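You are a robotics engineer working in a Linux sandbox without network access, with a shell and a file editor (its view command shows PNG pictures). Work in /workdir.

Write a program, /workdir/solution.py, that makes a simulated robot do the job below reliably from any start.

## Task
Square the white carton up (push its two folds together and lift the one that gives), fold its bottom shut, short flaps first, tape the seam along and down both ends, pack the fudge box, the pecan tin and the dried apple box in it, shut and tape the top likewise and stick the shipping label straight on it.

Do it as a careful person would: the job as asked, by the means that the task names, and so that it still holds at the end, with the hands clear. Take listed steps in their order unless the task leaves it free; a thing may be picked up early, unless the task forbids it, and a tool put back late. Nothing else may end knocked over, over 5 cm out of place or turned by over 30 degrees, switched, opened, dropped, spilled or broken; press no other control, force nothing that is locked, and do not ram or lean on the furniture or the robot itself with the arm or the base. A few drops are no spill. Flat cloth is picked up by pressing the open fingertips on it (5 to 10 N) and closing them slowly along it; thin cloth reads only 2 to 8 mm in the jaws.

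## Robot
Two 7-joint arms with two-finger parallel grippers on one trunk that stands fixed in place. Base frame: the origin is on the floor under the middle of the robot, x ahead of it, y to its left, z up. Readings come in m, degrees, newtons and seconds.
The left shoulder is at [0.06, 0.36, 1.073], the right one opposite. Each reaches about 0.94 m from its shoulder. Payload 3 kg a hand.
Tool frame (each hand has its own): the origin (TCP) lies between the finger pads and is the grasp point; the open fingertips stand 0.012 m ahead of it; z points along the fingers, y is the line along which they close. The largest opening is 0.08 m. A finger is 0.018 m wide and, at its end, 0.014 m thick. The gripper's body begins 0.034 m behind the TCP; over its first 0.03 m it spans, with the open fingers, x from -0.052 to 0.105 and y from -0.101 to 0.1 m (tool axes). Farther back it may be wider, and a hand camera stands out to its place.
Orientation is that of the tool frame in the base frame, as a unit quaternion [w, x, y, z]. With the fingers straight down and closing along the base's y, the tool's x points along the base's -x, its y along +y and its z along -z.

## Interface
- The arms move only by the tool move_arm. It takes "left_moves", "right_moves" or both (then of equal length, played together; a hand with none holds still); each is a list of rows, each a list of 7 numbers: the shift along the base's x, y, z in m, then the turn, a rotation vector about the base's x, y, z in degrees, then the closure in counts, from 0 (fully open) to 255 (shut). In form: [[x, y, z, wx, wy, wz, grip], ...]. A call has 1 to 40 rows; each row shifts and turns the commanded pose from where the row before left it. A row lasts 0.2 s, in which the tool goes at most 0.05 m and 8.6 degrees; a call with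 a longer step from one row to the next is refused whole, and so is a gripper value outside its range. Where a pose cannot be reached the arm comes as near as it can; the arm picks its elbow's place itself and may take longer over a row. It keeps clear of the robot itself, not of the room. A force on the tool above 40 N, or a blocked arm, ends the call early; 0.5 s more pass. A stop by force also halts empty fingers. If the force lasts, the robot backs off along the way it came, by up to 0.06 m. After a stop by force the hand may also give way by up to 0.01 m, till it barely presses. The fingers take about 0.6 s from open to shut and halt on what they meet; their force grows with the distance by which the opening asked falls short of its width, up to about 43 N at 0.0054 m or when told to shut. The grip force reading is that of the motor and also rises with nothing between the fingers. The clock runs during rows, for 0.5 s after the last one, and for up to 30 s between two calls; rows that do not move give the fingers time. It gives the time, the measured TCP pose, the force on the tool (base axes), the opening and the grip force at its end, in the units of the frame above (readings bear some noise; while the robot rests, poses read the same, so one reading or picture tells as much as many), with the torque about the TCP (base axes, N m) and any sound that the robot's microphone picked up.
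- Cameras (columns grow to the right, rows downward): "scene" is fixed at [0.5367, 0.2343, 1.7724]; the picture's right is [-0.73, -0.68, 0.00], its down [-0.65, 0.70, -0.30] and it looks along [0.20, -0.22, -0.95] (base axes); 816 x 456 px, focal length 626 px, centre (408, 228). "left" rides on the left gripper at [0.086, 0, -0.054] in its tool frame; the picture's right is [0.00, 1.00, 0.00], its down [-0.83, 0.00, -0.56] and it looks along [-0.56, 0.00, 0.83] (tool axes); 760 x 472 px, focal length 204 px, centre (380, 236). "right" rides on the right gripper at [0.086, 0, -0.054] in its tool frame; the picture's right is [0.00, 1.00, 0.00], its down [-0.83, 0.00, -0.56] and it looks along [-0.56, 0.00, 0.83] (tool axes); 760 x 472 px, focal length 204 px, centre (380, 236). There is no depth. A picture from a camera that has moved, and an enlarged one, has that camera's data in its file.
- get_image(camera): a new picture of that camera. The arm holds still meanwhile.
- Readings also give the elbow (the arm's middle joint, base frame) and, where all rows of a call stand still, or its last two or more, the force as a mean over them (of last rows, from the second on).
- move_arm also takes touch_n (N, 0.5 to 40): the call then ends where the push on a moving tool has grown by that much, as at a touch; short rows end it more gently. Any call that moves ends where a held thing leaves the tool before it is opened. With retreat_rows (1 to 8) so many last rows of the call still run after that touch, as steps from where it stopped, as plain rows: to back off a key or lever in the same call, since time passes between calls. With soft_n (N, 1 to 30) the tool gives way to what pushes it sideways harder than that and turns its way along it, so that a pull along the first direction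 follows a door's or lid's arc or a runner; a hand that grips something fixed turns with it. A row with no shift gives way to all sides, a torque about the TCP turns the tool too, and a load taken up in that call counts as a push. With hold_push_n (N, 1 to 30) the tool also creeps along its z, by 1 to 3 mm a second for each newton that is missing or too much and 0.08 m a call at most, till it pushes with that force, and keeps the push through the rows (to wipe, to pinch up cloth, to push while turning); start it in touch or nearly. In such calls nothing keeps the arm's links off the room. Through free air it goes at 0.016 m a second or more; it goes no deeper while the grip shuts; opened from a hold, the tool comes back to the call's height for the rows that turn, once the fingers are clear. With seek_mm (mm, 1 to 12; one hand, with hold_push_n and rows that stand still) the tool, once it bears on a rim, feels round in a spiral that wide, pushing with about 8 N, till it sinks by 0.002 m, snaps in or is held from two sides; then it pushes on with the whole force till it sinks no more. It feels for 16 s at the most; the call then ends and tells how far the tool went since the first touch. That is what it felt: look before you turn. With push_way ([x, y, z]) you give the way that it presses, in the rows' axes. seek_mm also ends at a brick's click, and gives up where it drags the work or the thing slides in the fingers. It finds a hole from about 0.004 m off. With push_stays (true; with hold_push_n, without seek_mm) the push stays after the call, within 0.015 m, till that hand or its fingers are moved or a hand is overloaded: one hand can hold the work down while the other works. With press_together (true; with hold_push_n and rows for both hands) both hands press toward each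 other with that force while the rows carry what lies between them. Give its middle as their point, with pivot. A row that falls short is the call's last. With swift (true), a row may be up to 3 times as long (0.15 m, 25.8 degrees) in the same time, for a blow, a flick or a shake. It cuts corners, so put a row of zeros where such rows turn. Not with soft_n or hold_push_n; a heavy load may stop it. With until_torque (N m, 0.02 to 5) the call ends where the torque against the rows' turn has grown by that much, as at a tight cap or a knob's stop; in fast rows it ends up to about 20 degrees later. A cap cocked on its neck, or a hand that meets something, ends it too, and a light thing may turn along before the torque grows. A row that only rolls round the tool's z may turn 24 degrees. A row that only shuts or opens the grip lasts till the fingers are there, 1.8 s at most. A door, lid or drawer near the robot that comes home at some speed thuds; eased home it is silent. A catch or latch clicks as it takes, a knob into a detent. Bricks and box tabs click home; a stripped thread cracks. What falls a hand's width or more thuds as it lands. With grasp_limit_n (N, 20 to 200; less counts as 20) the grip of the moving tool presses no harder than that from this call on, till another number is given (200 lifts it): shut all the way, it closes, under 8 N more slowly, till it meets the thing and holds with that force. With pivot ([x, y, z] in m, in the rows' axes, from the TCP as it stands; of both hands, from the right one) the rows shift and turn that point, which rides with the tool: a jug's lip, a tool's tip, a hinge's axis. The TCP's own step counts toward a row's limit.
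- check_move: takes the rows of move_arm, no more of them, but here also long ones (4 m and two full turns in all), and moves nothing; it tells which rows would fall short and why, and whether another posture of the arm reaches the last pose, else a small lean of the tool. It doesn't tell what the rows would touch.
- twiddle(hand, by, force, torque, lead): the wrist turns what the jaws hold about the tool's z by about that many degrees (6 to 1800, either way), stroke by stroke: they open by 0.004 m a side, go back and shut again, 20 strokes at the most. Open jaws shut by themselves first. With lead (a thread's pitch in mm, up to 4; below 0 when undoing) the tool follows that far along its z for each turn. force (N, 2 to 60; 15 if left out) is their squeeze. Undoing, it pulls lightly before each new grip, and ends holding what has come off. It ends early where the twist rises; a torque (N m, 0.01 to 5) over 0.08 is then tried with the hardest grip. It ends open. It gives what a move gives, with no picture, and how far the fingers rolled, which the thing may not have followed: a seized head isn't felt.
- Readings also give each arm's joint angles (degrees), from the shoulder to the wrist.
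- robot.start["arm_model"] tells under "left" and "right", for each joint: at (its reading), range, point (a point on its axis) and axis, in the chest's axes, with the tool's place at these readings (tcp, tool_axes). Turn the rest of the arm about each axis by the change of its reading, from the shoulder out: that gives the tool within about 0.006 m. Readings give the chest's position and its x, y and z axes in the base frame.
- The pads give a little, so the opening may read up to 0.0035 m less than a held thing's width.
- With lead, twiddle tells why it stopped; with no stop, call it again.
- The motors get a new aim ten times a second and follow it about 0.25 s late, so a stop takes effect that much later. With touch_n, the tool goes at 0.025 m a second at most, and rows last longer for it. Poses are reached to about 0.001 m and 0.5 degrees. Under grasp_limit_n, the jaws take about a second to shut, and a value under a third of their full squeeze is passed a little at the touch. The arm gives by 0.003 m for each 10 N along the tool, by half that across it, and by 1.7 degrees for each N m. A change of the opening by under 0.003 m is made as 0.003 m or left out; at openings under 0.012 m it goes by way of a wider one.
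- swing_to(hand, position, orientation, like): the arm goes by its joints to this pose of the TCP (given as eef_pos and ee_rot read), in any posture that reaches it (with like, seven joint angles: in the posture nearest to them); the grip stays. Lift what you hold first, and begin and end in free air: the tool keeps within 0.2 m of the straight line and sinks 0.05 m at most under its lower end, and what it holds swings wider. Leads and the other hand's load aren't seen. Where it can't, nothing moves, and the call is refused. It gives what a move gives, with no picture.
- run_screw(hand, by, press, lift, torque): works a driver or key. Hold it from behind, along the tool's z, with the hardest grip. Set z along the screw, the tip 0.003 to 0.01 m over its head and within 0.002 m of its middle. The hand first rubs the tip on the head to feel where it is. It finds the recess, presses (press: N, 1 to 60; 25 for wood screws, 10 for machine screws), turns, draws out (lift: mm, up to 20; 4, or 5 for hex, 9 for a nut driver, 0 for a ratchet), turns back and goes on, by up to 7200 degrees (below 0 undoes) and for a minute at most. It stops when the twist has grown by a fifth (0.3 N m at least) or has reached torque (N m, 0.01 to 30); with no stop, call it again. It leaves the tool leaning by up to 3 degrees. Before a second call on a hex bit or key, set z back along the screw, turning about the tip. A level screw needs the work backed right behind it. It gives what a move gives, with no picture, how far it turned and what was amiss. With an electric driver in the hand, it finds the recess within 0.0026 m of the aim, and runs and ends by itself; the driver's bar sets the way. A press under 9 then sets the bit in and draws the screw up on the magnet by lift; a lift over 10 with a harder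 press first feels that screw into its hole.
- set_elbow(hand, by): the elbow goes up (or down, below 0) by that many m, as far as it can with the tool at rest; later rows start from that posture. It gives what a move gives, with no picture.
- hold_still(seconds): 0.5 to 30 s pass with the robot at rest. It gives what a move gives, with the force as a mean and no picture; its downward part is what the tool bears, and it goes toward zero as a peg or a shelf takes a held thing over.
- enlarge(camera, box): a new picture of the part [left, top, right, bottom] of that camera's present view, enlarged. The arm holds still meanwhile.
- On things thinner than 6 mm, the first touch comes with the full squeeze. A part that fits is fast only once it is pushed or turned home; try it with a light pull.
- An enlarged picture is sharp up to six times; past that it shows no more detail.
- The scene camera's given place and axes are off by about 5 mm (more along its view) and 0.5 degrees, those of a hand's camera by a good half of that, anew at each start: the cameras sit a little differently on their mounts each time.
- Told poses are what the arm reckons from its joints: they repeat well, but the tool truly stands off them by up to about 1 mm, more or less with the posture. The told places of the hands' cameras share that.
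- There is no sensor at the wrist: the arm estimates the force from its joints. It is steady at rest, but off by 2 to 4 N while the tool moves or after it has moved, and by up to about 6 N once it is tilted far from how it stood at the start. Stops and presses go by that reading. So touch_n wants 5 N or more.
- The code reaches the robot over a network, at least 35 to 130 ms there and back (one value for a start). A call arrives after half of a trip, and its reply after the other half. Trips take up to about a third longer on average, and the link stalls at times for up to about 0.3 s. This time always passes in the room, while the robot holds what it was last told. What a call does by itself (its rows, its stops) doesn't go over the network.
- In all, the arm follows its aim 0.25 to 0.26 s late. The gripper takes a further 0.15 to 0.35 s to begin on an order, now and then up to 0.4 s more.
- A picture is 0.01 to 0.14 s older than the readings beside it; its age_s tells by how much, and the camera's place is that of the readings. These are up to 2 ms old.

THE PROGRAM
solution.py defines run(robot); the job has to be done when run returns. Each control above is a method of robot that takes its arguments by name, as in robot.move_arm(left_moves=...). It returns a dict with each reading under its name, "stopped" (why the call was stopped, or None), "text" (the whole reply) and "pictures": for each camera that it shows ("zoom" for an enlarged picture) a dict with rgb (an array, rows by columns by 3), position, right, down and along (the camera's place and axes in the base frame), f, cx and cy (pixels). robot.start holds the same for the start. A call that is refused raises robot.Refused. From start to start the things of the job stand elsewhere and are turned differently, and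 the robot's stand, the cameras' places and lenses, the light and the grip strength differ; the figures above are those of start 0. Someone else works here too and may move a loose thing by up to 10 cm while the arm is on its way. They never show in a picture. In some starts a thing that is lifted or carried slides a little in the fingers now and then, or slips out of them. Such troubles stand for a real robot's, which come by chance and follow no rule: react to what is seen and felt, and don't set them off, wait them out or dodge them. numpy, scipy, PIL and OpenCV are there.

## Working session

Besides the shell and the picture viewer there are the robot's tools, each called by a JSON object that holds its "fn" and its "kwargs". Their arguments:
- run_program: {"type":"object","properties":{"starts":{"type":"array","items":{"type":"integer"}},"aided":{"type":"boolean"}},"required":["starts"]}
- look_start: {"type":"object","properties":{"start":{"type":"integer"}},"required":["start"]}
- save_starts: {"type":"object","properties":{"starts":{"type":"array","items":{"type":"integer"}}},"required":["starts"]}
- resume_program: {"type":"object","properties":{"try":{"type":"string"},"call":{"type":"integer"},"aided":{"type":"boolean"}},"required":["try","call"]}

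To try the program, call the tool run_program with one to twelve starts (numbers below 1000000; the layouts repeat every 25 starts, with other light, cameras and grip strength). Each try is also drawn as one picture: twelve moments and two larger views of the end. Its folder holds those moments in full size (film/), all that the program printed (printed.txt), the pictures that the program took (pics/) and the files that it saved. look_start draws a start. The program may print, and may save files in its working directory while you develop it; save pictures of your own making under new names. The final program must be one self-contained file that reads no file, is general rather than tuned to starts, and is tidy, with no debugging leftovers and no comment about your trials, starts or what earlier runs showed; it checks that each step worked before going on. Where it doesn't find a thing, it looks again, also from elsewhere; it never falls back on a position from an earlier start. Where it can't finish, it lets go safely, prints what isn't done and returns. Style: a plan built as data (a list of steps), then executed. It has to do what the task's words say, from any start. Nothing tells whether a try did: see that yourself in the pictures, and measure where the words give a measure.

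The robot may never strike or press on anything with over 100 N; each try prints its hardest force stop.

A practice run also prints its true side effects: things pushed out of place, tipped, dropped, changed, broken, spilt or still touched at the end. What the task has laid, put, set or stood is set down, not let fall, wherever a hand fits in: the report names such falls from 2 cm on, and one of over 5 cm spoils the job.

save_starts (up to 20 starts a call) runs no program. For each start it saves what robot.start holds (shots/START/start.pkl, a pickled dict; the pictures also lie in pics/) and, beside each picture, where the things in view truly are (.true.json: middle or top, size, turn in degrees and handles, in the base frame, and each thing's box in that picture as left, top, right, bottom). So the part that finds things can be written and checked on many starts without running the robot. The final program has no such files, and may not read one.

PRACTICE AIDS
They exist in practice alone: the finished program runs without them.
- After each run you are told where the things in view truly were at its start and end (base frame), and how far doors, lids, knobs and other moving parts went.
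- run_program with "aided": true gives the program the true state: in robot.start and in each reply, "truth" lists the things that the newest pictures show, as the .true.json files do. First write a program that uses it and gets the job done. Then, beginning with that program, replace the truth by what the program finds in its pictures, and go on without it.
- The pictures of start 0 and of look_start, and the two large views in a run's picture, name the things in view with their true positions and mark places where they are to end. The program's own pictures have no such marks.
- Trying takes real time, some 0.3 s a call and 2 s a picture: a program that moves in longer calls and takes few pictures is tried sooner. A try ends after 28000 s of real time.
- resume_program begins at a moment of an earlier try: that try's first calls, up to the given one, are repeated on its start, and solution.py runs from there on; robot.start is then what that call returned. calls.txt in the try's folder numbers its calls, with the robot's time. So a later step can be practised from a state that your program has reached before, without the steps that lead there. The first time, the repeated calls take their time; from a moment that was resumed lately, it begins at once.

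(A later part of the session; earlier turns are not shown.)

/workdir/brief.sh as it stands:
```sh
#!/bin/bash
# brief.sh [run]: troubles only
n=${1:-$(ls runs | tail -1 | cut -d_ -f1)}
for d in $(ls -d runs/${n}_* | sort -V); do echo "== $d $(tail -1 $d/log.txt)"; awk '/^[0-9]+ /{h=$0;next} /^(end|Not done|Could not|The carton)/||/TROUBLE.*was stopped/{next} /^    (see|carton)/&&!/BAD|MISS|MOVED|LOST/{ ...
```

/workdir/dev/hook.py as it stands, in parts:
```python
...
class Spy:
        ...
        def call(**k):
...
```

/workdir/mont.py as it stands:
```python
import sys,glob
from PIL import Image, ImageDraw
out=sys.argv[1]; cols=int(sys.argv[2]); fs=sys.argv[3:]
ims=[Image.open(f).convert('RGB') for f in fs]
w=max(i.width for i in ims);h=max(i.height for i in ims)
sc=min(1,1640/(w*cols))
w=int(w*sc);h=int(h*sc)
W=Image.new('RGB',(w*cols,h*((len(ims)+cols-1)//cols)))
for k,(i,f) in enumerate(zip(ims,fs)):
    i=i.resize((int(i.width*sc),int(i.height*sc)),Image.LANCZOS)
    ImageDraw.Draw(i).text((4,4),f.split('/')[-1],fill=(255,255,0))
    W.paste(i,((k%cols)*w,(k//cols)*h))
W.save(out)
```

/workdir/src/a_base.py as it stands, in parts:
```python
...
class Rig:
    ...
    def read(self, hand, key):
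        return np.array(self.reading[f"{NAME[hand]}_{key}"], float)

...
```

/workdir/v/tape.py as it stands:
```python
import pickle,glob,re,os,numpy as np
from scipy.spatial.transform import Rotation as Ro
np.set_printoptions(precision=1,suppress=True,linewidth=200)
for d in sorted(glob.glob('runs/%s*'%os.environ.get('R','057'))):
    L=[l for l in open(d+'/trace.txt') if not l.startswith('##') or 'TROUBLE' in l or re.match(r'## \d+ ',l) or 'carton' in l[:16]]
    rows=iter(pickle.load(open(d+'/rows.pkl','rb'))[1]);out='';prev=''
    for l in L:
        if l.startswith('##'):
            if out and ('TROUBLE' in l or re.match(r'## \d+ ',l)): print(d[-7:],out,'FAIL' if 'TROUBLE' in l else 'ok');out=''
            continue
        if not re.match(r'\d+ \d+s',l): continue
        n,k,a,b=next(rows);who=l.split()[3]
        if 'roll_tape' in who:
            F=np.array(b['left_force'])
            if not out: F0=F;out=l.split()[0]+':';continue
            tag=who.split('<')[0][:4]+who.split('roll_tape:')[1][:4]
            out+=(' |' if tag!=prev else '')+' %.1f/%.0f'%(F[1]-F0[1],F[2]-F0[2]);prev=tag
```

```bash
cd /workdir && sed -i 's#/^(end|Not done)/{next}#/^(end|Not done|Could not|The carton)/||/TROUBLE.*was stopped/{next}#' brief.sh && ./brief.sh 061
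```

```text
== runs/061_start0 end @315 557s
13 pack the fudge box @219 409s
   ! 225 425s mo travel:1122<carry:1294 |r p[603 -310 217] w37.4 F[-0 0 -1] q[-36 7 42 134 -20 32 -133] stopped in row 5 (right hand): the held thing left the tool; the commanded pose is now the measured one
    see 238 fudge box MISSED BAD  LOST? c[ 0.601 -0.306  0.758] size[0.1   0.052 0.036]
    see 241 fudge box [2 1 0]  [0. 0. 0. 0.] LOST? c[ 0.601 -0.306  0.758] size[0.1   0.052 0.036]
15 pack the dried apple box @274 511s
   ! 280 526s mo travel:1122<carry:1294 |r p[669 -60 238] w35.2 F[0 0 1] q[-20 42 60 96 -46 64 -88] stopped in row 17 (right hand): the held thing left the tool; the commanded pose is now the measured one
    see 293 dried apple box [-2 -2 2]  [ 0.006  0.    -8.75   0.   ] MOVED [-26 349] -77 LOST? c[ 0.667 -0.091  0.76 ] size[0.05  0.085 0.04 ]
15 pack the dried apple box @296 545s
   TROUBLE 296 Trouble("the dried apple box can't be reached")
15 pack the dried apple box @303 549s
   TROUBLE 303 Trouble("the dried apple box can't be reached")
15 pack the dried apple box @310 553s
   TROUBLE 310 Trouble("the dried apple box can't be reached")
== runs/061_start4 end @427 806s
== runs/061_start6 end @345 626s
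6 tape one half of the bottom @123 262s
   TROUBLE 168 Trouble('the tape has not stuck')
6 tape one half of the bottom @175 348s
   ! 208 413s mo travel:1122<carry:1294 |l p[675 632 178] w0.0 F[0 0 -2] q[-64 36 40 106 11 38 95] stopped in row 4 (left hand): the held thing left the tool; the commanded pose is now the measured one
    see 221 tape gun MISSED BAD  MOVED [-63 -167] -30 LOST? c[0.658 0.505 0.786] size[0.307 0.125 0.058]
    see 224 tape gun MISSED BAD  MOVED [-63 -167] -30 LOST? c[0.658 0.505 0.786] size[0.307 0.125 0.058]
    see 227 tape gun MISSED BAD  MOVED [-63 -167] -30 LOST? c[0.658 0.505 0.786] size[0.307 0.125 0.058]
    see 230 tape gun [-238 -62 -175] BAD [-0.003 11.375  0.     0.   ] MOVED [-63 -167] -30 LOST? c[0.658 0.505 0.786] size[0.307 0.125 0.058]
6 tape one half of the bottom @233 436s
    see 241 tape gun MISSED BAD  MOVED [163 -184] 175 LOST? c[0.658 0.505 0.786] size[0.307 0.125 0.058]
    see 243 tape gun MISSED BAD  LOST? c[0.658 0.505 0.786] size[0.307 0.125 0.058]
   TROUBLE 261 Trouble('the left hand fell short of its aim')
6 tape one half of the bottom @278 511s
    see 280 tape gun MISSED BAD  LOST? c[0.66  0.497 0.786] size[0.307 0.125 0.058]
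    see 295 tape gun MISSED BAD  LOST? c[0.705 0.607 0.786] size[0.307 0.125 0.058]
   TROUBLE 340 Trouble('the tape has not stuck')
== runs/061_start10 end @493 935s
14 pack the pecan tin @234 440s
   TROUBLE 238 Trouble('the pecan tin is not in the hand')
    see 253 pecan tin [3 3 0]  [0. 0. 0. 0.] MOVED [-53 -41] 0 LOST? c[ 0.749 -0.436  0.771] size[0.056 0.056 0.062]
15 pack the dried apple box @271 511s
   ! 277 525s mo travel:1122<carry:1294 |r p[630 -183 234] w43.2 F[1 -3 -1] q[-34 23 55 115 -26 52 -77] stopped in row 17 (right hand): the held thing left the tool; the commanded pose is now the measured one
    see 290 dried apple box [3 0 -1]  [0. 0. 0. 0.] MOVED [27 290] -81 LOST? c[ 0.618 -0.2    0.76 ] size[0.05  0.085 0.04 ]
15 pack the dried apple box @293 542s
    see 314 dried apple box MISSED BAD  LOST? c[0.662 0.018 0.803] size[0.05  0.085 0.04 ]
== runs/061_start11 end @112 257s
2 square the carton up @41 100s
   TROUBLE 45 Trouble('the left hand fell short of its aim')
2 square the carton up @69 156s
   TROUBLE 74 Trouble('the left hand fell short of its aim')
2 square the carton up @87 196s
   TROUBLE 90 Trouble('the left hand fell short of its aim')
2 square the carton up @102 231s
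   TROUBLE 105 Trouble('the left hand fell short of its aim')
== runs/061_start15 end @416 796s
4 fold the bottom's short flaps @63 138s
    carton 75 [ 0.663  0.168 -2.045] [87 -1 -2 92 92]  err [1 1 1 -1 -0 -32 -2 -2] [0.42 0.01 0.15] BAD
19 turn the carton round again @350 657s
   TROUBLE 362 Trouble('the carton has not turned round')
19 turn the carton round again @369 692s
   TROUBLE 372 Trouble('the right hand fell short of its aim')
19 turn the carton round again @384 721s
   TROUBLE 387 Trouble('the right hand fell short of its aim')
19 turn the carton round again @398 756s
   TROUBLE 411 Trouble('the carton has not turned round')
== runs/061_start18 end @265 458s
0 find the things @0 0s
    carton 3 [0.658 0.344 8.   ] [2 0 0 0 0] lying err [780 -429 -176 0 0 0 0 0]  BAD
6 tape one half of the bottom @102 208s
    carton 105 [ 0.645  0.202 16.332] [87 35 36 88 88]  err [3 -2 1 -1 55 4 -1 -0] [0.51 0.   0.  ] BAD
    carton 109 [0.602 0.199 5.125] [87 35 33 88 88]  err [2 -2 -0 1 -0 57 2 2] [0.33 0.01 0.  ] BAD
   ! 115 232s mo travel:1122<carry:1294 |l p[616 661 146] w0.0 F[0 0 2] q[-59 28 30 120 27 22 99] stopped in row 4 (left hand): the held thing left the tool; the commanded pose is now the measured one
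    see 132 tape gun [1 -1 0]  [0. 0. 0. 0.] LOST? c[0.65  0.695 0.769] size[0.307 0.125 0.058]
6 tape one half of the bottom @135 250s
   TROUBLE 187 Trouble('the tape has not stuck')
6 tape one half of the bottom @194 348s
   TROUBLE 239 Trouble('the tape has not stuck')
6 tape one half of the bottom @246 431s
   ! 257 450s mo travel:1122<carry:1294 |l p[643 630 196] w0.0 F[-1 1 2] q[-56 25 28 114 26 37 90] stopped in row 5 (left hand): the held thing left the tool; the commanded pose is now the measured one
== runs/061_start23 end @166 278s
6 tape one half of the bottom @96 184s
   ! 132 253s mo tape_half:1669 |l p[698 482 413] w0.0 F[-0 -2 -1] q[-42 2 26 115 58 41 -3] stopped in row 7 (left hand): the held thing left the tool; the commanded pose is now the measured one
6 tape one half of the bottom @147 266s
   TROUBLE 147 Trouble("the tape gun can't be reached")
6 tape one half of the bottom @154 270s
   TROUBLE 154 Trouble("the tape gun can't be reached")
6 tape one half of the bottom @161 274s
   TROUBLE 161 Trouble("the tape gun can't be reached")
02:40:03
```

```bash
cd /workdir
sed -n '/^6 tape/,$p' runs/061_start23/log.txt | cut -c1-150 | head -12; python3 mont.py v/a.png 2 $(ls runs/061_start23/film/* | tail -1) $(ls runs/061_start6/film/* | sed -n 9p) $(ls runs/061_start0/film/* | tail -1) $(ls runs/061_start18/film/* | sed -n 6p); ls runs/061_start{6,18}/film | tr '\n' ' '
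```

```text
6 tape one half of the bottom @96 184s
    carton 99 [ 0.671  0.105 -6.934] [87 74 73 89 89]  err [1 -2 0 -1 1 4 -1 -0] [0.72 0.   0.  ] 
    carton 103 [ 0.671  0.105 -6.934] [87 90 90 90 90]  err [2 -2 1 -1 -0 -0 0 0] [0.75 0.   0.  ] 
    see 105 tape gun [0 0 1]  
   ! 132 253s mo tape_half:1669 |l p[698 482 413] w0.0 F[-0 -2 -1] q[-42 2 26 115 58 41 -3] stopped in row 7 (left hand): the held thing left the tool
   TROUBLE 132 Trouble('a move was stopped (stopped in row 7 (left hand): the held thing left the tool; the commanded pose is now the measured one)')
Could not tape one half of the bottom: a move was stopped (stopped in row 7 (left hand): the held thing left the tool; the commanded pose is now the m
    carton 141 [ 0.669  0.105 -6.934] [87 90 90 90 90]  err [1 -2 -0 0 -0 -0 0 0] [0.78 0.01 0.01] 
    see tape gun [  0.948   0.303 123.938   0.      0.      0.      0.   ]
    carton 147 [ 0.669  0.105 -6.934] [87 90 90 90 90]  err [0 -1 0 0 -0 -0 0 0] [0.8  0.01 0.  ] 
6 tape one half of the bottom @147 266s
   TROUBLE 147 Trouble("the tape gun can't be reached")
runs/061_start18/film: 00_0s.png 01_30s.png 02_56s.png 03_82s.png 04_112s.png 05_138s.png 06_176s.png 07_210s.png 08_260s.png 09_325s.png 10_386s.png 11_458s.png  runs/061_start6/film: 00_0s.png 01_33s.png 02_59s.png 03_95s.png 04_123s.png 05_159s.png 06_198s.png 07_252s.png 08_310s.png 09_406s.png 10_511s.png 11_626s.png 
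```

View /workdir/v/a.png

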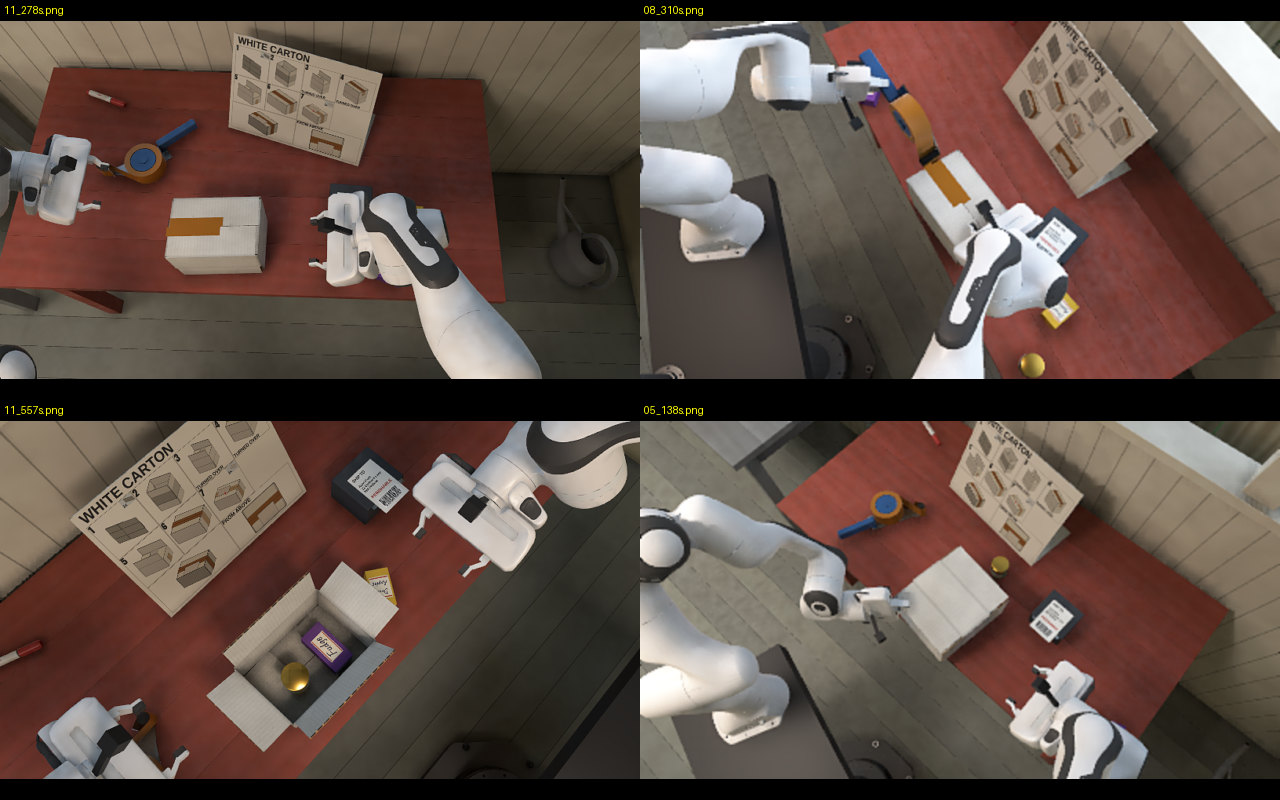

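```bash
cd /workdir && R=061 python3 - < v/tape.py | grep -E "start6|start18|start4" | cut -c1-200; sed -n '/^## 19 turn/,/TROUBLE/p' runs/061_start15/trace.txt | cut -c1-170 | head -12; grep "carton 3[345]" runs/061_start15/log.txt; sed -n '/^4 fold/,/^6 tape/p' runs/061_start18/log.txt; sed -n '/^## 6 tape/,/see/p' runs/061_start18/trace.txt | cut -c1-120 | head -7; cat > pic.py <<'E'
import sys,pickle,zlib,glob,cv2,numpy as np
# pic.py cols box|- run_start:call[:i] ...
cols=int(sys.argv[1]);box=None if sys.argv[2]=='-' else list(map(int,sys.argv[2].split(',')));ims=[]
for a in sys.argv[3:]:
    r,n,*i=a.split(':');r,s=r.split('_')
    raw=pickle.loads(zlib.decompress(open(glob.glob(f'runs/{int(r):03d}_start{s}/see_{int(n):03d}_*')[0],'rb').read()))[2]
    for k in (map(int,i[0]) if i else range(len(raw))):
        im=cv2.imdecode(raw[k][0]['rgb'],1)[...,::-1]
        if box: im=im[box[1]:box[3],box[0]:box[2]]
        f=min(1500/cols/im.shape[1],3);im=cv2.resize(im,None,fx=f,fy=f,interpolation=cv2.INTER_CUBIC);cv2.putText(im,a,(3,14),0,.5,(0,255,255));ims.append(im)
ims+=[ims[0]*0]*(-len(ims)%cols)
cv2.imwrite('v/a.png',np.vstack([np.hstack(ims[i:i+cols]) for i in range(0,len(ims),cols)]))
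E
python3 pic.py 4 230,70,530,330 61_6:168:0 61_18:187:0 61_18:239:0 61_18:101:0 61_18:105 61_18:109 61_15:362
```

```text
start18 159: | 0.2/-1 | -1.3/-1 -0.7/-0 -1.8/-1 -2.5/-1 -1.0/0 -0.3/1 0.0/6 | -1.6/6 | -1.1/1 | -0.5/-1 -1.9/0 -0.6/1 1.9/-0 | 1.3/-0 | -0.9/-2 | -2.3/-1 | -0.8/-1 FAIL
start18 206: | -1.0/-0 | -0.3/0 0.2/1 0.1/-0 -0.2/-0 0.3/-0 -1.0/-0 -0.2/2 -0.9/6 -0.4/9 | -2.8/8 | -2.2/2 | -1.9/2 -1.6/0 -1.8/0 -1.5/1 -1.7/-0 0.2/-0 | 0.2/1 | 1.7/1 | -0.9/0 | -0.8/-0 FAIL
_start4 95: | 2.3/2 | 2.3/3 | 1.9/2 3.1/2 2.3/2 2.2/2 2.3/3 2.2/8 | 2.2/9 | 1.9/3 | 2.9/2 4.9/2 6.4/1 | 8.9/3 | 9.4/7 | 2.1/2 | 2.5/1 ok
_start4 147: | 2.2/-0 | 1.6/2 | 1.3/1 1.7/2 2.5/2 2.5/1 1.6/1 2.0/2 2.7/5 2.3/9 | 0.6/6 | 3.0/1 | 2.7/1 3.4/1 4.8/2 6.4/2 | 7.8/1 | 8.0/0 | 1.8/-1 | 3.0/0 ok
_start4 305: | 1.7/-0 | 2.3/0 0.5/-1 0.2/-1 1.0/-1 0.1/-0 -0.3/3 0.7/5 1.5/9 | -1.3/7 | 0.8/0 | 3.7/0 5.0/1 6.4/0 | 8.0/0 | 3.8/-1 | -0.4/1 | 0.0/-1 ok
_start4 358: | -0.1/0 | -0.2/-0 0.1/1 -1.2/2 -0.3/1 -0.7/1 0.7/2 0.3/6 0.9/9 | -1.6/8 | -0.8/2 | 2.5/1 3.8/2 4.3/2 5.3/1 | 6.3/2 | 3.5/2 | -1.3/1 | -1.0/-0 ok
_start6 137: | -0.7/-1 | -2.4/0 -2.2/1 -0.7/0 0.0/2 -0.3/-1 -0.2/3 0.3/7 | -3.3/4 | -0.3/-0 | -0.7/0 -0.4/-1 0.4/-0 -0.1/-0 -0.3/-1 1.2/-2 1.8/-2 | 1.8/-1 | 0.4/1 | -0.9/-1 | -0.2/-1 FAIL
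_start6 187: | -0.8/-0 | 0.0/0 0.2/-0 -0.3/-1 -0.3/3 -0.4/7 | -2.0/7 | -0.6/2 | 1.0/2 1.4/2 -1.1/1 -1.2/1 1.1/1 | 3.0/1 | 2.3/3 | -1.0/1 | -0.5/0 FAIL
_start6 248: | 0.1/0 | -0.4/-0 0.2/-0 -0.7/-1 -0.8/-1 -2.1/-0 -2.0/-0 -1.2/-0 -1.3/-0 -0.4/1 -0.4/1 -0.9/0 -1.2/0 FAIL
_start6 300: | -0.8/1 | 0.3/0 0.2/1 -0.5/-1 0.5/0 0.4/1 0.7/-0 -0.2/0 0.1/-1 1.0/-0 0.9/0 -0.1/1 -0.4/-0 | 0.5/0 | 0.2/-0 | -0.5/0 -0.4/1 1.1/1 -0.1/1 1.3/1 0.7/1 -0.7/1 -0.2/0 -0.1/1 -0.6/1 -0.2/2 | 
## 19 turn the carton round again @350 657s
351 660s mo spin:1496 |l p[772 244 155] w0.0 F[2 -4 2] q[-16 45 26 84 9 54 83] |r p[543 90 155] w0.0 F[-1 -0 0] q[36 28 14 119 57 -1 114] 
352 661s mo spin:1497 |l p[772 244 95] w0.0 F[3 -1 1] q[-14 51 24 83 8 50 81] |r p[544 90 95] w0.0 F[-3 1 -0] q[25 39 28 112 72 -10 92] 
353 666s mo spin:1498 |l p[580 267 96] w0.0 F[2 -0 4] q[-29 26 34 131 21 31 69] |r p[738 62 95] w0.0 F[-3 -2 -1] q[34 53 -1 82 49 17 115] 
354 668s mo spin:1499 |l p[582 281 156] w0.0 F[2 -1 -1] q[-34 17 38 131 23 39 69] |r p[737 48 155] w0.0 F[0 0 -1] q[36 45 -6 88 50 22 116] 
355 669s mo spin:1496 |l p[803 208 155] w0.0 F[2 -2 1] q[-11 53 26 71 5 59 88] |r p[511 127 155] w0.0 F[-1 0 -0] q[58 29 -4 116 72 2 109] 
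356 671s mo spin:1497 |l p[807 208 113] w0.0 F[-0 -4 31] q[-10 57 25 70 5 56 86] |r p[511 127 95] w0.0 F[-2 -0 -1] q[48 38 8 108 92 -3 85] 
357 679s mo spin:1498 |l p[617 299 96] w0.0 F[3 -1 1] q[-32 30 34 123 15 35 71] |r p[703 30 95] w0.0 F[-2 0 0] q[39 46 -7 93 67 17 100] 
358 681s mo spin:1499 |l p[618 314 156] w0.0 F[1 -0 2] q[-35 22 35 123 18 43 70] |r p[701 16 155] w0.0 F[-2 1 -0] q[41 38 -10 98 62 20 105] 
359 684s mo travel:1122<go_home:1130 |l p[721 411 300] w80.1 F[4 -1 2] q[-47 45 39 80 34 88 64] |r p[563 -78 299] w80.1 F[-3 0 0] q[24 4 -7 130 85 58 52] 
360 686s sw go_home:1132<observe:1144 |r p[559 -77 300] w80.1 F[-2 1 0] q[-26 4 43 131 83 55 53] 
##     carton 362 [ 0.419  0.413 84.812] [92 90 90 90 70] [0. 0. 0.]
    carton 349 [ 0.655  0.166 -4.892] [93 90 90 90 90]  err [3 1 0 -1 -0 -2 0 0] [0.62 0.01 0.02] 
4 fold the bottom's short flaps @66 146s
    carton 73 [ 0.677  0.214 18.759] [87 -1 -1 61 105]  err [-2 -2 -1 0 1 -2 -3 -0] [0.52 0.   0.  ] 
    carton 78 [ 0.677  0.212 18.759] [87 -1 -1 92 92]  err [-0 -1 1 0 -0 1 -2 -2] [0.44 0.   0.  ] 
5 fold the bottom's long flaps @79 171s
    carton 101 [ 0.677  0.211 20.466] [88 28 32 88 88]  err [2 -2 1 -1 -2 2 -1 0] [0.73 0.01 0.  ] 
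6 tape one half of the bottom @102 208s
## 6 tape one half of the bottom @102 208s
103 212s mo hold_shut:1611<tape_half:1662 |r p[714 128 260] w79.9 F[0 1 2] q[10 62 34 51 27 69 86] 
104 214s mo hold_shut:1613<tape_half:1662 |r p[714 128 205] w50.0 F[1 1 3] q[10 66 34 52 27 65 82] 
##     carton 105 [ 0.645  0.202 16.332] [87 35 36 88 88]  err [3 -2 1 -1 55 4 -1 -0] [0.51 0.   0.  ] BAD
106 218s mo hold_shut:1615<tape_half:1662 |r p[672 116 200] w30.2 F[0 2 2] q[3 53 37 79 34 50 77] 
107 220s mo hold_shut:1616<tape_half:1662 |r p[673 116 191] w30.2 F[0 2 13] q[4 54 37 78 35 49 76] 
108 221s mo hold_shut:1619<tape_half:1662 |r p[673 117 191] w29.9 F[-1 2 27] q[3 54 37 79 35 49 75] 
```

View /workdir/v/a.png

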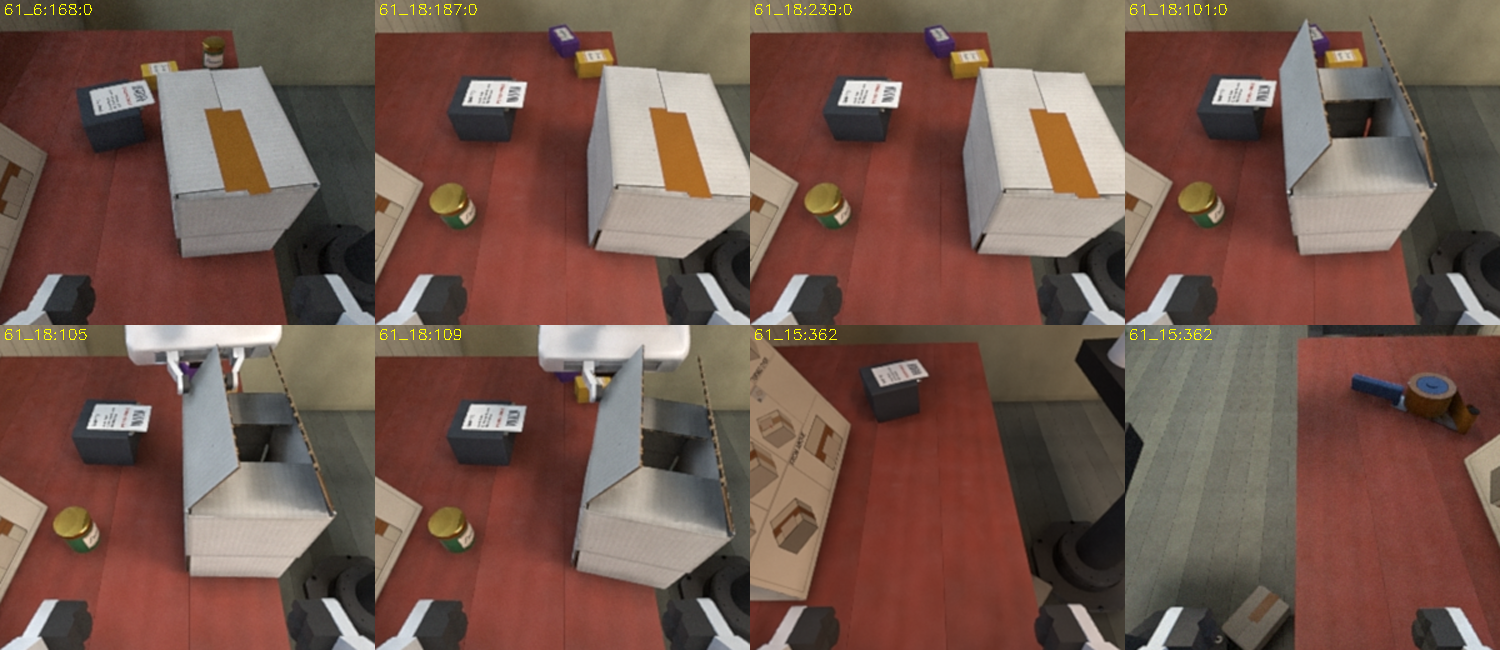

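```bash
cd /workdir && ls && wc -l src/*.py && cat src/a_base.py
```

```text
__pycache__
brief.sh
crop.py
dev
devk.py
devu.py
fake.sh
last.sh
lay.py
mk.py
mk.sh
mont.py
pic.py
pics
runs
shots
solution.py
src
start0
tab.py
v
  419 src/a_base.py
  500 src/b_see.py
  182 src/c_poses.py
  226 src/d_hand.py
  438 src/e_job.py
   49 src/f_run.py
 1814 total
"""Square up a flat carton, shut and tape its bottom, pack it, shut and tape its top and label it.

Lengths are in metres and angles in degrees. Heights count from the table top. Each thing has its
own frame (a Place); in the carton's, x runs across it away from the robot and y along it to the left.
"""
import math
from collections import Counter, namedtuple
from contextlib import suppress
from functools import partial
from itertools import islice

import cv2
import numpy as np
from scipy.spatial.transform import Rotation

X, Y, Z = np.eye(3)
LEFT, RIGHT = 1, -1
HANDS = (LEFT, RIGHT)
NAME = {LEFT: "left", RIGHT: "right"}
TABLE_TOP = 0.74 * Z


class Trouble(Exception):
    """A step did not go as it should."""


# ---------------------------------------------------------------- geometry

def cos(angle):
    return math.cos(math.radians(angle))


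def sin(angle):
    return math.sin(math.radians(angle))


def wrap(angle, period=360):
    return (angle + period / 2) % period - period / 2


def bearing(v):
    return math.degrees(math.atan2(v[1], v[0]))


def vec(*values):
    return np.array(values, float)


def unit(v):
    return v / np.linalg.norm(v)


def rot(axis, angle):
    return cv2.Rodrigues(axis * math.radians(angle))[0]


def rotvec(R):
    return Rotation.from_matrix(R).as_rotvec(degrees=True)


def sweep(start, end, step):
    """Evenly spaced values from start to end, at most step apart."""
    return np.linspace(start, end, math.ceil(abs(end - start) / step) + 1)


def lean(side, angle):
    """Tool axes of a hand that leans out to that side from upright, its camera on the inside."""
    along = -Z * cos(angle) - side * Y * sin(angle)
    camera = Z * sin(angle) - side * Y * cos(angle)
    return np.column_stack([camera, np.cross(along, camera), along])


def reaching(angle):
    """Tool axes of a hand that points along x by that angle from straight down, its camera ahead."""
    return rot(Z, -90) @ lean(RIGHT, angle)


def block(xs, ys, zs):
    return np.array([(x, y, z) for x in xs for y in ys for z in zs], float)


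def lattice(sides, spacing):
    return block(*(sweep(*ends, spacing) for ends in sides))


def drum(x, y, radius, zs):
    return np.array([(x + radius * cos(a), y + radius * sin(a), z) for a in range(0, 360, 20) for z in zs])


class Pose(namedtuple("Pose", "p R w")):
    """A hand's position, axes and jaw opening."""

    def moved(self, shift):
        return Pose(self.p + shift, self.R, self.w)

    def turned(self, R):
        return Pose(R @ self.p, R @ self.R, self.w)

    def backed(self, distance):
        return self.moved(-distance * self.R[:, 2])

    def jaws(self, opening):
        return Pose(self.p, self.R, opening)


class Place(namedtuple("Place", "x y yaw")):
    """A frame that lies on the table."""

    def point(self, p):
        return np.asarray(p) @ rot(Z, self.yaw).T + (self.x, self.y, 0)

    def local(self, p):
        return (np.asarray(p) - (self.x, self.y, 0)) @ rot(Z, self.yaw)

    @property
    def inverse(self):
        return Place(*self.local((0, 0, 0))[:2], -self.yaw)

    def pose(self, pose):
        return pose.turned(rot(Z, self.yaw)).moved((self.x, self.y, 0))

    def shifted(self, x, y, turn=0):
        return Place(*self.point((x, y, 0))[:2], self.yaw + turn)

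    def toward(self, other, part):
        return Place(*(a + (b - a) * part for a, b in zip(self, other)))

    def distance(self, other):
        return math.hypot(self[0] - other[0], self[1] - other[1])


BASE = Place(0, 0, 0)


# ---------------------------------------------------------------- the robot

TIP, PAD, FINGER, OPEN = 0.0115, 0.009, 0.014, 0.08
HAND_BODY = [
    ((-0.022, 0.022), (-0.103, 0.103), (-0.11, -0.037)),
    ((-0.052, -0.028), (-0.016, 0.016), (-0.083, -0.048)),
    ((0.072, 0.112), (-0.016, 0.016), (-0.088, -0.052)),
    ((-0.042, 0.042), (-0.042, 0.042), (-0.29, -0.11)),
]
ELBOW_OUT = vec(-40, 40, 45, 105, 70, 60, 35)
EASY, CLEAR = 3, 0.22
POSTURES = [ELBOW_OUT, vec(0, 45, 0, 85, 0, 50, -40), vec(0, 45, 0, 85, 0, 50, -160)]


def finger_blocks(opening):
    half = opening / 2
    return [((-PAD, PAD), (side * (half + inner), side * (half + outer)), zs) for side in (1, -1)
            for inner, outer, zs in ((0, FINGER, (-0.008, TIP)), (0.005, 0.025, (-0.04, -0.02)))]


def tip_at(point, R, edge, opening):
    """The pose that puts the line x = edge of the fingertips at the point."""
    return Pose(point - R @ vec(edge, 0, TIP), R, opening)


def jacobian(tool, points, axes):
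    return np.vstack([np.cross(axes, tool - points).T, 0.3 * axes.T])


class Arm:
    """An arm's kinematics."""

    def __init__(self, model, chest, chest_axes):
        turn = np.array(chest_axes, float).T
        self.zero = np.array(model["at"], float)
        self.low, self.high = np.array(model["range"], float).T + ((2,), (-2,))
        self.points = np.array(model["point"]) @ turn.T + chest
        self.axes = np.array([unit(turn @ axis) for axis in model["axis"]])
        self.tcp = turn @ model["tcp"] + chest
        self.tool = Rotation.from_matrix(turn @ np.array(model["tool_axes"]).T).as_matrix()
        self.shoulder = self.points[0]

    def forward(self, joints):
        """The tool's position and axes, and each joint's point and axis."""
        R, shift = np.eye(3), np.zeros(3)
        points, axes = np.empty((2, 7, 3))
        for i, angle in enumerate(joints - self.zero):
            points[i], axes[i] = R @ self.points[i] + shift, R @ self.axes[i]
            R = R @ rot(self.axes[i], angle)
            shift = points[i] - R @ self.points[i]
        return R @ self.tcp + shift, R @ self.tool, points, axes

    def solve(self, pose, joints, rounds=25, keep_elbow=False):
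        """Joint angles near the given ones that reach the pose, and by how much they miss it."""
        joints = np.array(joints, float)
        for _ in range(rounds):
            p, R, points, axes = self.forward(joints)
            error = np.r_[pose.p - p, 0.3 * cv2.Rodrigues(pose.R @ R.T)[0].ravel()]
            miss = np.linalg.norm(error)
            if miss < 3e-4:
                break
            error *= min(1, 0.08 / miss)
            rates = jacobian(p, points, axes)
            rates[:, 2] *= not keep_elbow
            for _ in range(2):
                change = rates.T @ np.linalg.solve(rates @ rates.T + 4e-4 * np.eye(6), error)
                stuck = np.where(change < 0, joints <= self.low, joints >= self.high)
                if not stuck.any():
                    break
                rates[:, stuck] = 0
            joints = np.clip(joints + np.degrees(change), self.low, self.high)
        return joints, miss

    def margin(self, joints):
        return np.minimum(joints - self.low, self.high - joints).min()

    def follow(self, poses, joints):
        """The joint angles after tracking the poses, and the strain of that: over EASY the arm may fall short."""
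        strain = 0
        for pose in poses:
            reached, miss = self.solve(pose, joints)
            leap, margin = np.abs(reached - joints).max(), self.margin(reached)
            strain = max(strain, 2000 * max(0, miss - 0.0005) + 0.1 * max(0, leap - 25) + 0.15 * max(0, 15 - margin))
            joints = reached
        return joints, strain

    def swivel(self, pose, joints, way):
        """The postures for the pose that follow one another as the elbow swings one way."""
        postures, heading = [], way * np.eye(7)[2]
        for _ in range(12):
            p, _, points, axes = self.forward(joints)
            idle = np.linalg.svd(jacobian(p, points, axes))[2][-1]
            heading = idle * np.sign(idle @ heading)
            joints, miss = self.solve(pose, np.clip(joints + 15 * heading, self.low, self.high))
            if miss > 0.001 or abs(joints[0]) > 115:
                break
            postures.append(joints)
        return postures

    def reaches(self, pose):
        """Whether some posture takes the pose well within the joints' ranges."""
        found = (self.solve(pose, start, 50) for start in POSTURES)
        return self.slack(pose) > 0.004 and any(miss < 0.001 and self.margin(joints) > 6 for joints, miss in found)

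    def slack(self, pose):
        """How much farther the arm could stretch at this pose."""
        to_shoulder = (self.shoulder - pose.backed(0.21).p) @ pose.R
        return 0.718 - math.hypot(math.hypot(*to_shoulder[:2]) - 0.088, to_shoulder[2])


def between(start, end, long_way=False):
    """Poses that tip the tool over by the shortest way and roll it the short or the long way round."""
    axis = np.cross(start.R[:, 2], end.R[:, 2])
    tilt = math.degrees(math.atan2(np.linalg.norm(axis), start.R[:, 2] @ end.R[:, 2]))
    axis = unit(axis) if tilt > 1e-3 else X
    roll = rotvec((rot(axis, tilt) @ start.R).T @ end.R)[2]
    roll -= 360 * np.sign(roll) * long_way
    count = int(max(np.linalg.norm(end.p - start.p) / 0.045, math.hypot(tilt, roll) / 8.3)) + 1
    return [Pose(start.p + (end.p - start.p) * part, rot(axis, tilt * part) @ start.R @ rot(Z, roll * part), end.w)
            for part in np.arange(1, count + 1) / count]


def line(poses):
    return [pose for start, end in zip(poses, poses[1:]) for pose in between(start, end)]


def over(start, goal, height=0.28):
    """The corners of a way to the goal that keeps at least so high."""
    return [pose.moved(Z * (height - pose.p[2])) for pose in (start, goal) if pose.p[2] < height - 0.01] + [goal]


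class Rig:
    """The robot's controls, in terms of poses."""

    def __init__(self, robot):
        self.robot, self.reading = robot, robot.start
        chest = np.array(robot.start["chest position"]) - TABLE_TOP
        self.arms = {h: Arm(robot.start["arm_model"][NAME[h]], chest, robot.start["chest axes"]) for h in HANDS}
        self.aim = {h: self.pose(h) for h in HANDS}

    def read(self, hand, key):
        return np.array(self.reading[f"{NAME[hand]}_{key}"], float)

    def pose(self, hand):
        R = Rotation.from_quat(np.roll(self.read(hand, "ee_rot"), -1)).as_matrix()
        return Pose(self.read(hand, "eef_pos") - TABLE_TOP, R, self.opening(hand))

    def opening(self, hand):
        return float(self.read(hand, "gripper_width"))

    def joints(self, hand):
        return self.read(hand, "joint angles")

    def force(self, hand):
        return self.read(hand, "force")

    def give(self, hand):
        """How far the hand is held off its aim."""
        return self.pose(hand).p - self.aim[hand].p

    def resync(self, hands):
        for hand in hands:
            self.aim[hand] = self.pose(hand).jaws(self.aim[hand].w)

    def note(self, reading):
        self.reading = reading
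        if reading["stopped"]:
            self.resync(HANDS)
            raise Trouble(f"a move was stopped ({reading['stopped']})")

    def move(self, place, paths, step=0.04, turn=8, **options):
        """Take each hand in straight lines through its poses, which are given in the place's frame."""
        rows = {hand: [] for hand in paths}
        for i in range(max(map(len, paths.values()))):
            legs = {}
            for hand, path in paths.items():
                start, end = self.aim[hand], place.pose(path[min(i, len(path) - 1)])
                legs[hand], self.aim[hand] = np.r_[end.p - start.p, rotvec(end.R @ start.R.T)], end
            count = max(math.ceil(max(np.linalg.norm(leg[:3]) / step, np.linalg.norm(leg[3:]) / turn, 1) - 1e-6)
                        for leg in legs.values())
            for hand, leg in legs.items():
                closure = float(np.clip(255 * (1 - self.aim[hand].w / OPEN), 0, 255))
                rows[hand] += [(leg / count).tolist() + [closure]] * count
        for first in range(0, max(map(len, rows.values())), 40):
            moves = {f"{NAME[hand]}_moves": rows[hand][first:first + 40] for hand in paths}
            self.note(self.robot.move_arm(**moves, **options))
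        short = [hand for hand in paths if np.linalg.norm(self.give(hand)) > 0.025]
        if short:
            self.resync(short)
            raise Trouble(f"the {NAME[short[0]]} hand fell short of its aim")

    def route(self, hand, poses, then=(), direct=False):
        """A way through the poses that suits the joints, also for the poses that follow then, and its strain."""
        legs = list(zip([self.aim[hand], *poses], poses))
        turning = np.argmax([np.linalg.norm(rotvec(end.R @ start.R.T)) for start, end in legs])
        choices = []
        for long_way in (False, True):
            path = [pose for index, leg in enumerate(legs) for pose in between(*leg, long_way and index == turning)]
            joints, strain = self.arms[hand].follow(path + line([poses[-1], *then]), self.joints(hand))
            choices.append((strain + 2.5 * long_way + 0.3 * max(0, abs(joints[6] + 45) - 150), long_way, path, strain))
            if direct or choices[0][0] < 2.5:
                break
        return min(choices)[2:]

    def fly(self, place, paths, then=None, direct=False):
        """Go fast through free air, in a way that also suits the paths that follow then."""
        routes, later = {}, {}
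        for hand, path in paths.items():
            later[hand] = [place.pose(pose) for pose in then[hand]] if then else []
            route = self.route(hand, [place.pose(pose) for pose in path], later[hand], direct)[0]
            self.limber(hand, route + later[hand])
            routes[hand] = self.vault(hand, route, later[hand])
        self.move(BASE, routes, 0.049, 8.5)
        for hand, route in routes.items():
            if np.linalg.norm(self.give(hand)) > 0.006 or np.linalg.norm(rotvec(self.pose(hand).R.T @ route[-1].R)) > 2.5:
                self.resync([hand])
                self.move(BASE, {hand: route[-1:]})
            self.limber(hand, later[hand])

    def swing(self, hand, pose, like):
        """Go by the joints to the pose, in the posture nearest to the given one; tell whether there was a way to it."""
        orientation = np.roll(Rotation.from_matrix(pose.R).as_quat(), 1)
        try:
            self.note(self.robot.swing_to(hand=NAME[hand], position=(pose.p + TABLE_TOP).tolist(),
                                          orientation=orientation.tolist(), like=like.tolist()))
        except self.robot.Refused:
            return False
        self.aim[hand] = pose.jaws(self.aim[hand].w)
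        return True

    def settle(self, hand, posture):
        """Take the posture where the hand is, unless the arm nearly has it."""
        if np.abs(self.joints(hand) - posture).max() > 40:
            self.swing(hand, self.aim[hand], posture)

    def limber(self, hand, poses):
        """If the coming poses would strain the arm and the hand is well clear, swing the elbow to where it suits them."""
        arm, joints, start = self.arms[hand], self.joints(hand), self.aim[hand]
        path = line([start, *poses])
        least, best = arm.follow(path, joints)[1], []
        for way in (1, -1) if least > EASY and start.p[2] > CLEAR else ():
            postures = arm.swivel(start, joints, way)
            for count in range(2, len(postures) + 1, 2):
                if (cost := arm.follow(path, postures[count - 1])[1] + 0.2 * count) < least:
                    least, best = cost, postures[:count]
        for posture in best[::-6][::-1]:
            self.swing(hand, start, posture)

    def vault(self, hand, route, later):
        """If the route is too much for the arm, go by the joints over its high part. Give what is left of it."""
        arm, high = self.arms[hand], [index for index, pose in enumerate(route) if pose.p[2] > CLEAR]
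        later = line([route[-1], *later])
        strain = arm.follow(route + later, self.joints(hand))[1]
        if not high or strain < 2 * EASY:
            return route
        rest = route[high[-1]:]
        postures = [arm.solve(rest[0], start, 60)[0] for start in POSTURES]
        strains = [arm.follow(rest + later, posture)[1] for posture in postures]
        if min(strains) > strain / 2:
            return route
        self.move(BASE, {hand: route[:high[0] + 1]}, 0.049, 8.5)
        return rest if self.swing(hand, rest[0], postures[np.argmin(strains)]) else route[high[0]:]

    def shift(self, hand, by, step=0.04):
        self.move(BASE, {hand: [self.aim[hand].moved(by)]}, step)

    def grip(self, hands, opening, **options):
        self.move(BASE, {hand: [self.aim[hand].jaws(opening)] for hand in hands}, **options)

    def solids(self, camera):
        """The parts of the robot that may stand in the view of a hand's camera."""
        parts = []
        for hand in HANDS:
            pose, joints = self.pose(hand), self.arms[hand].forward(self.joints(hand))[2]
            fingers = [block(*sides) for sides in finger_blocks(pose.w)]
            near = [np.vstack(fingers[:2]), np.vstack(fingers[2:])]
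            if hand != camera:
                near += [block(*sides) for sides in HAND_BODY]
                bulk = block(*[(-0.06, 0.06)] * 3)
                parts.append(np.vstack([joints[3] + bulk, joints[5] + bulk]))
            parts += [points @ pose.R.T + pose.p for points in near]
        return parts

    def picture(self, hand):
        return self.robot.get_image(camera=NAME[hand])["pictures"][NAME[hand]]
```

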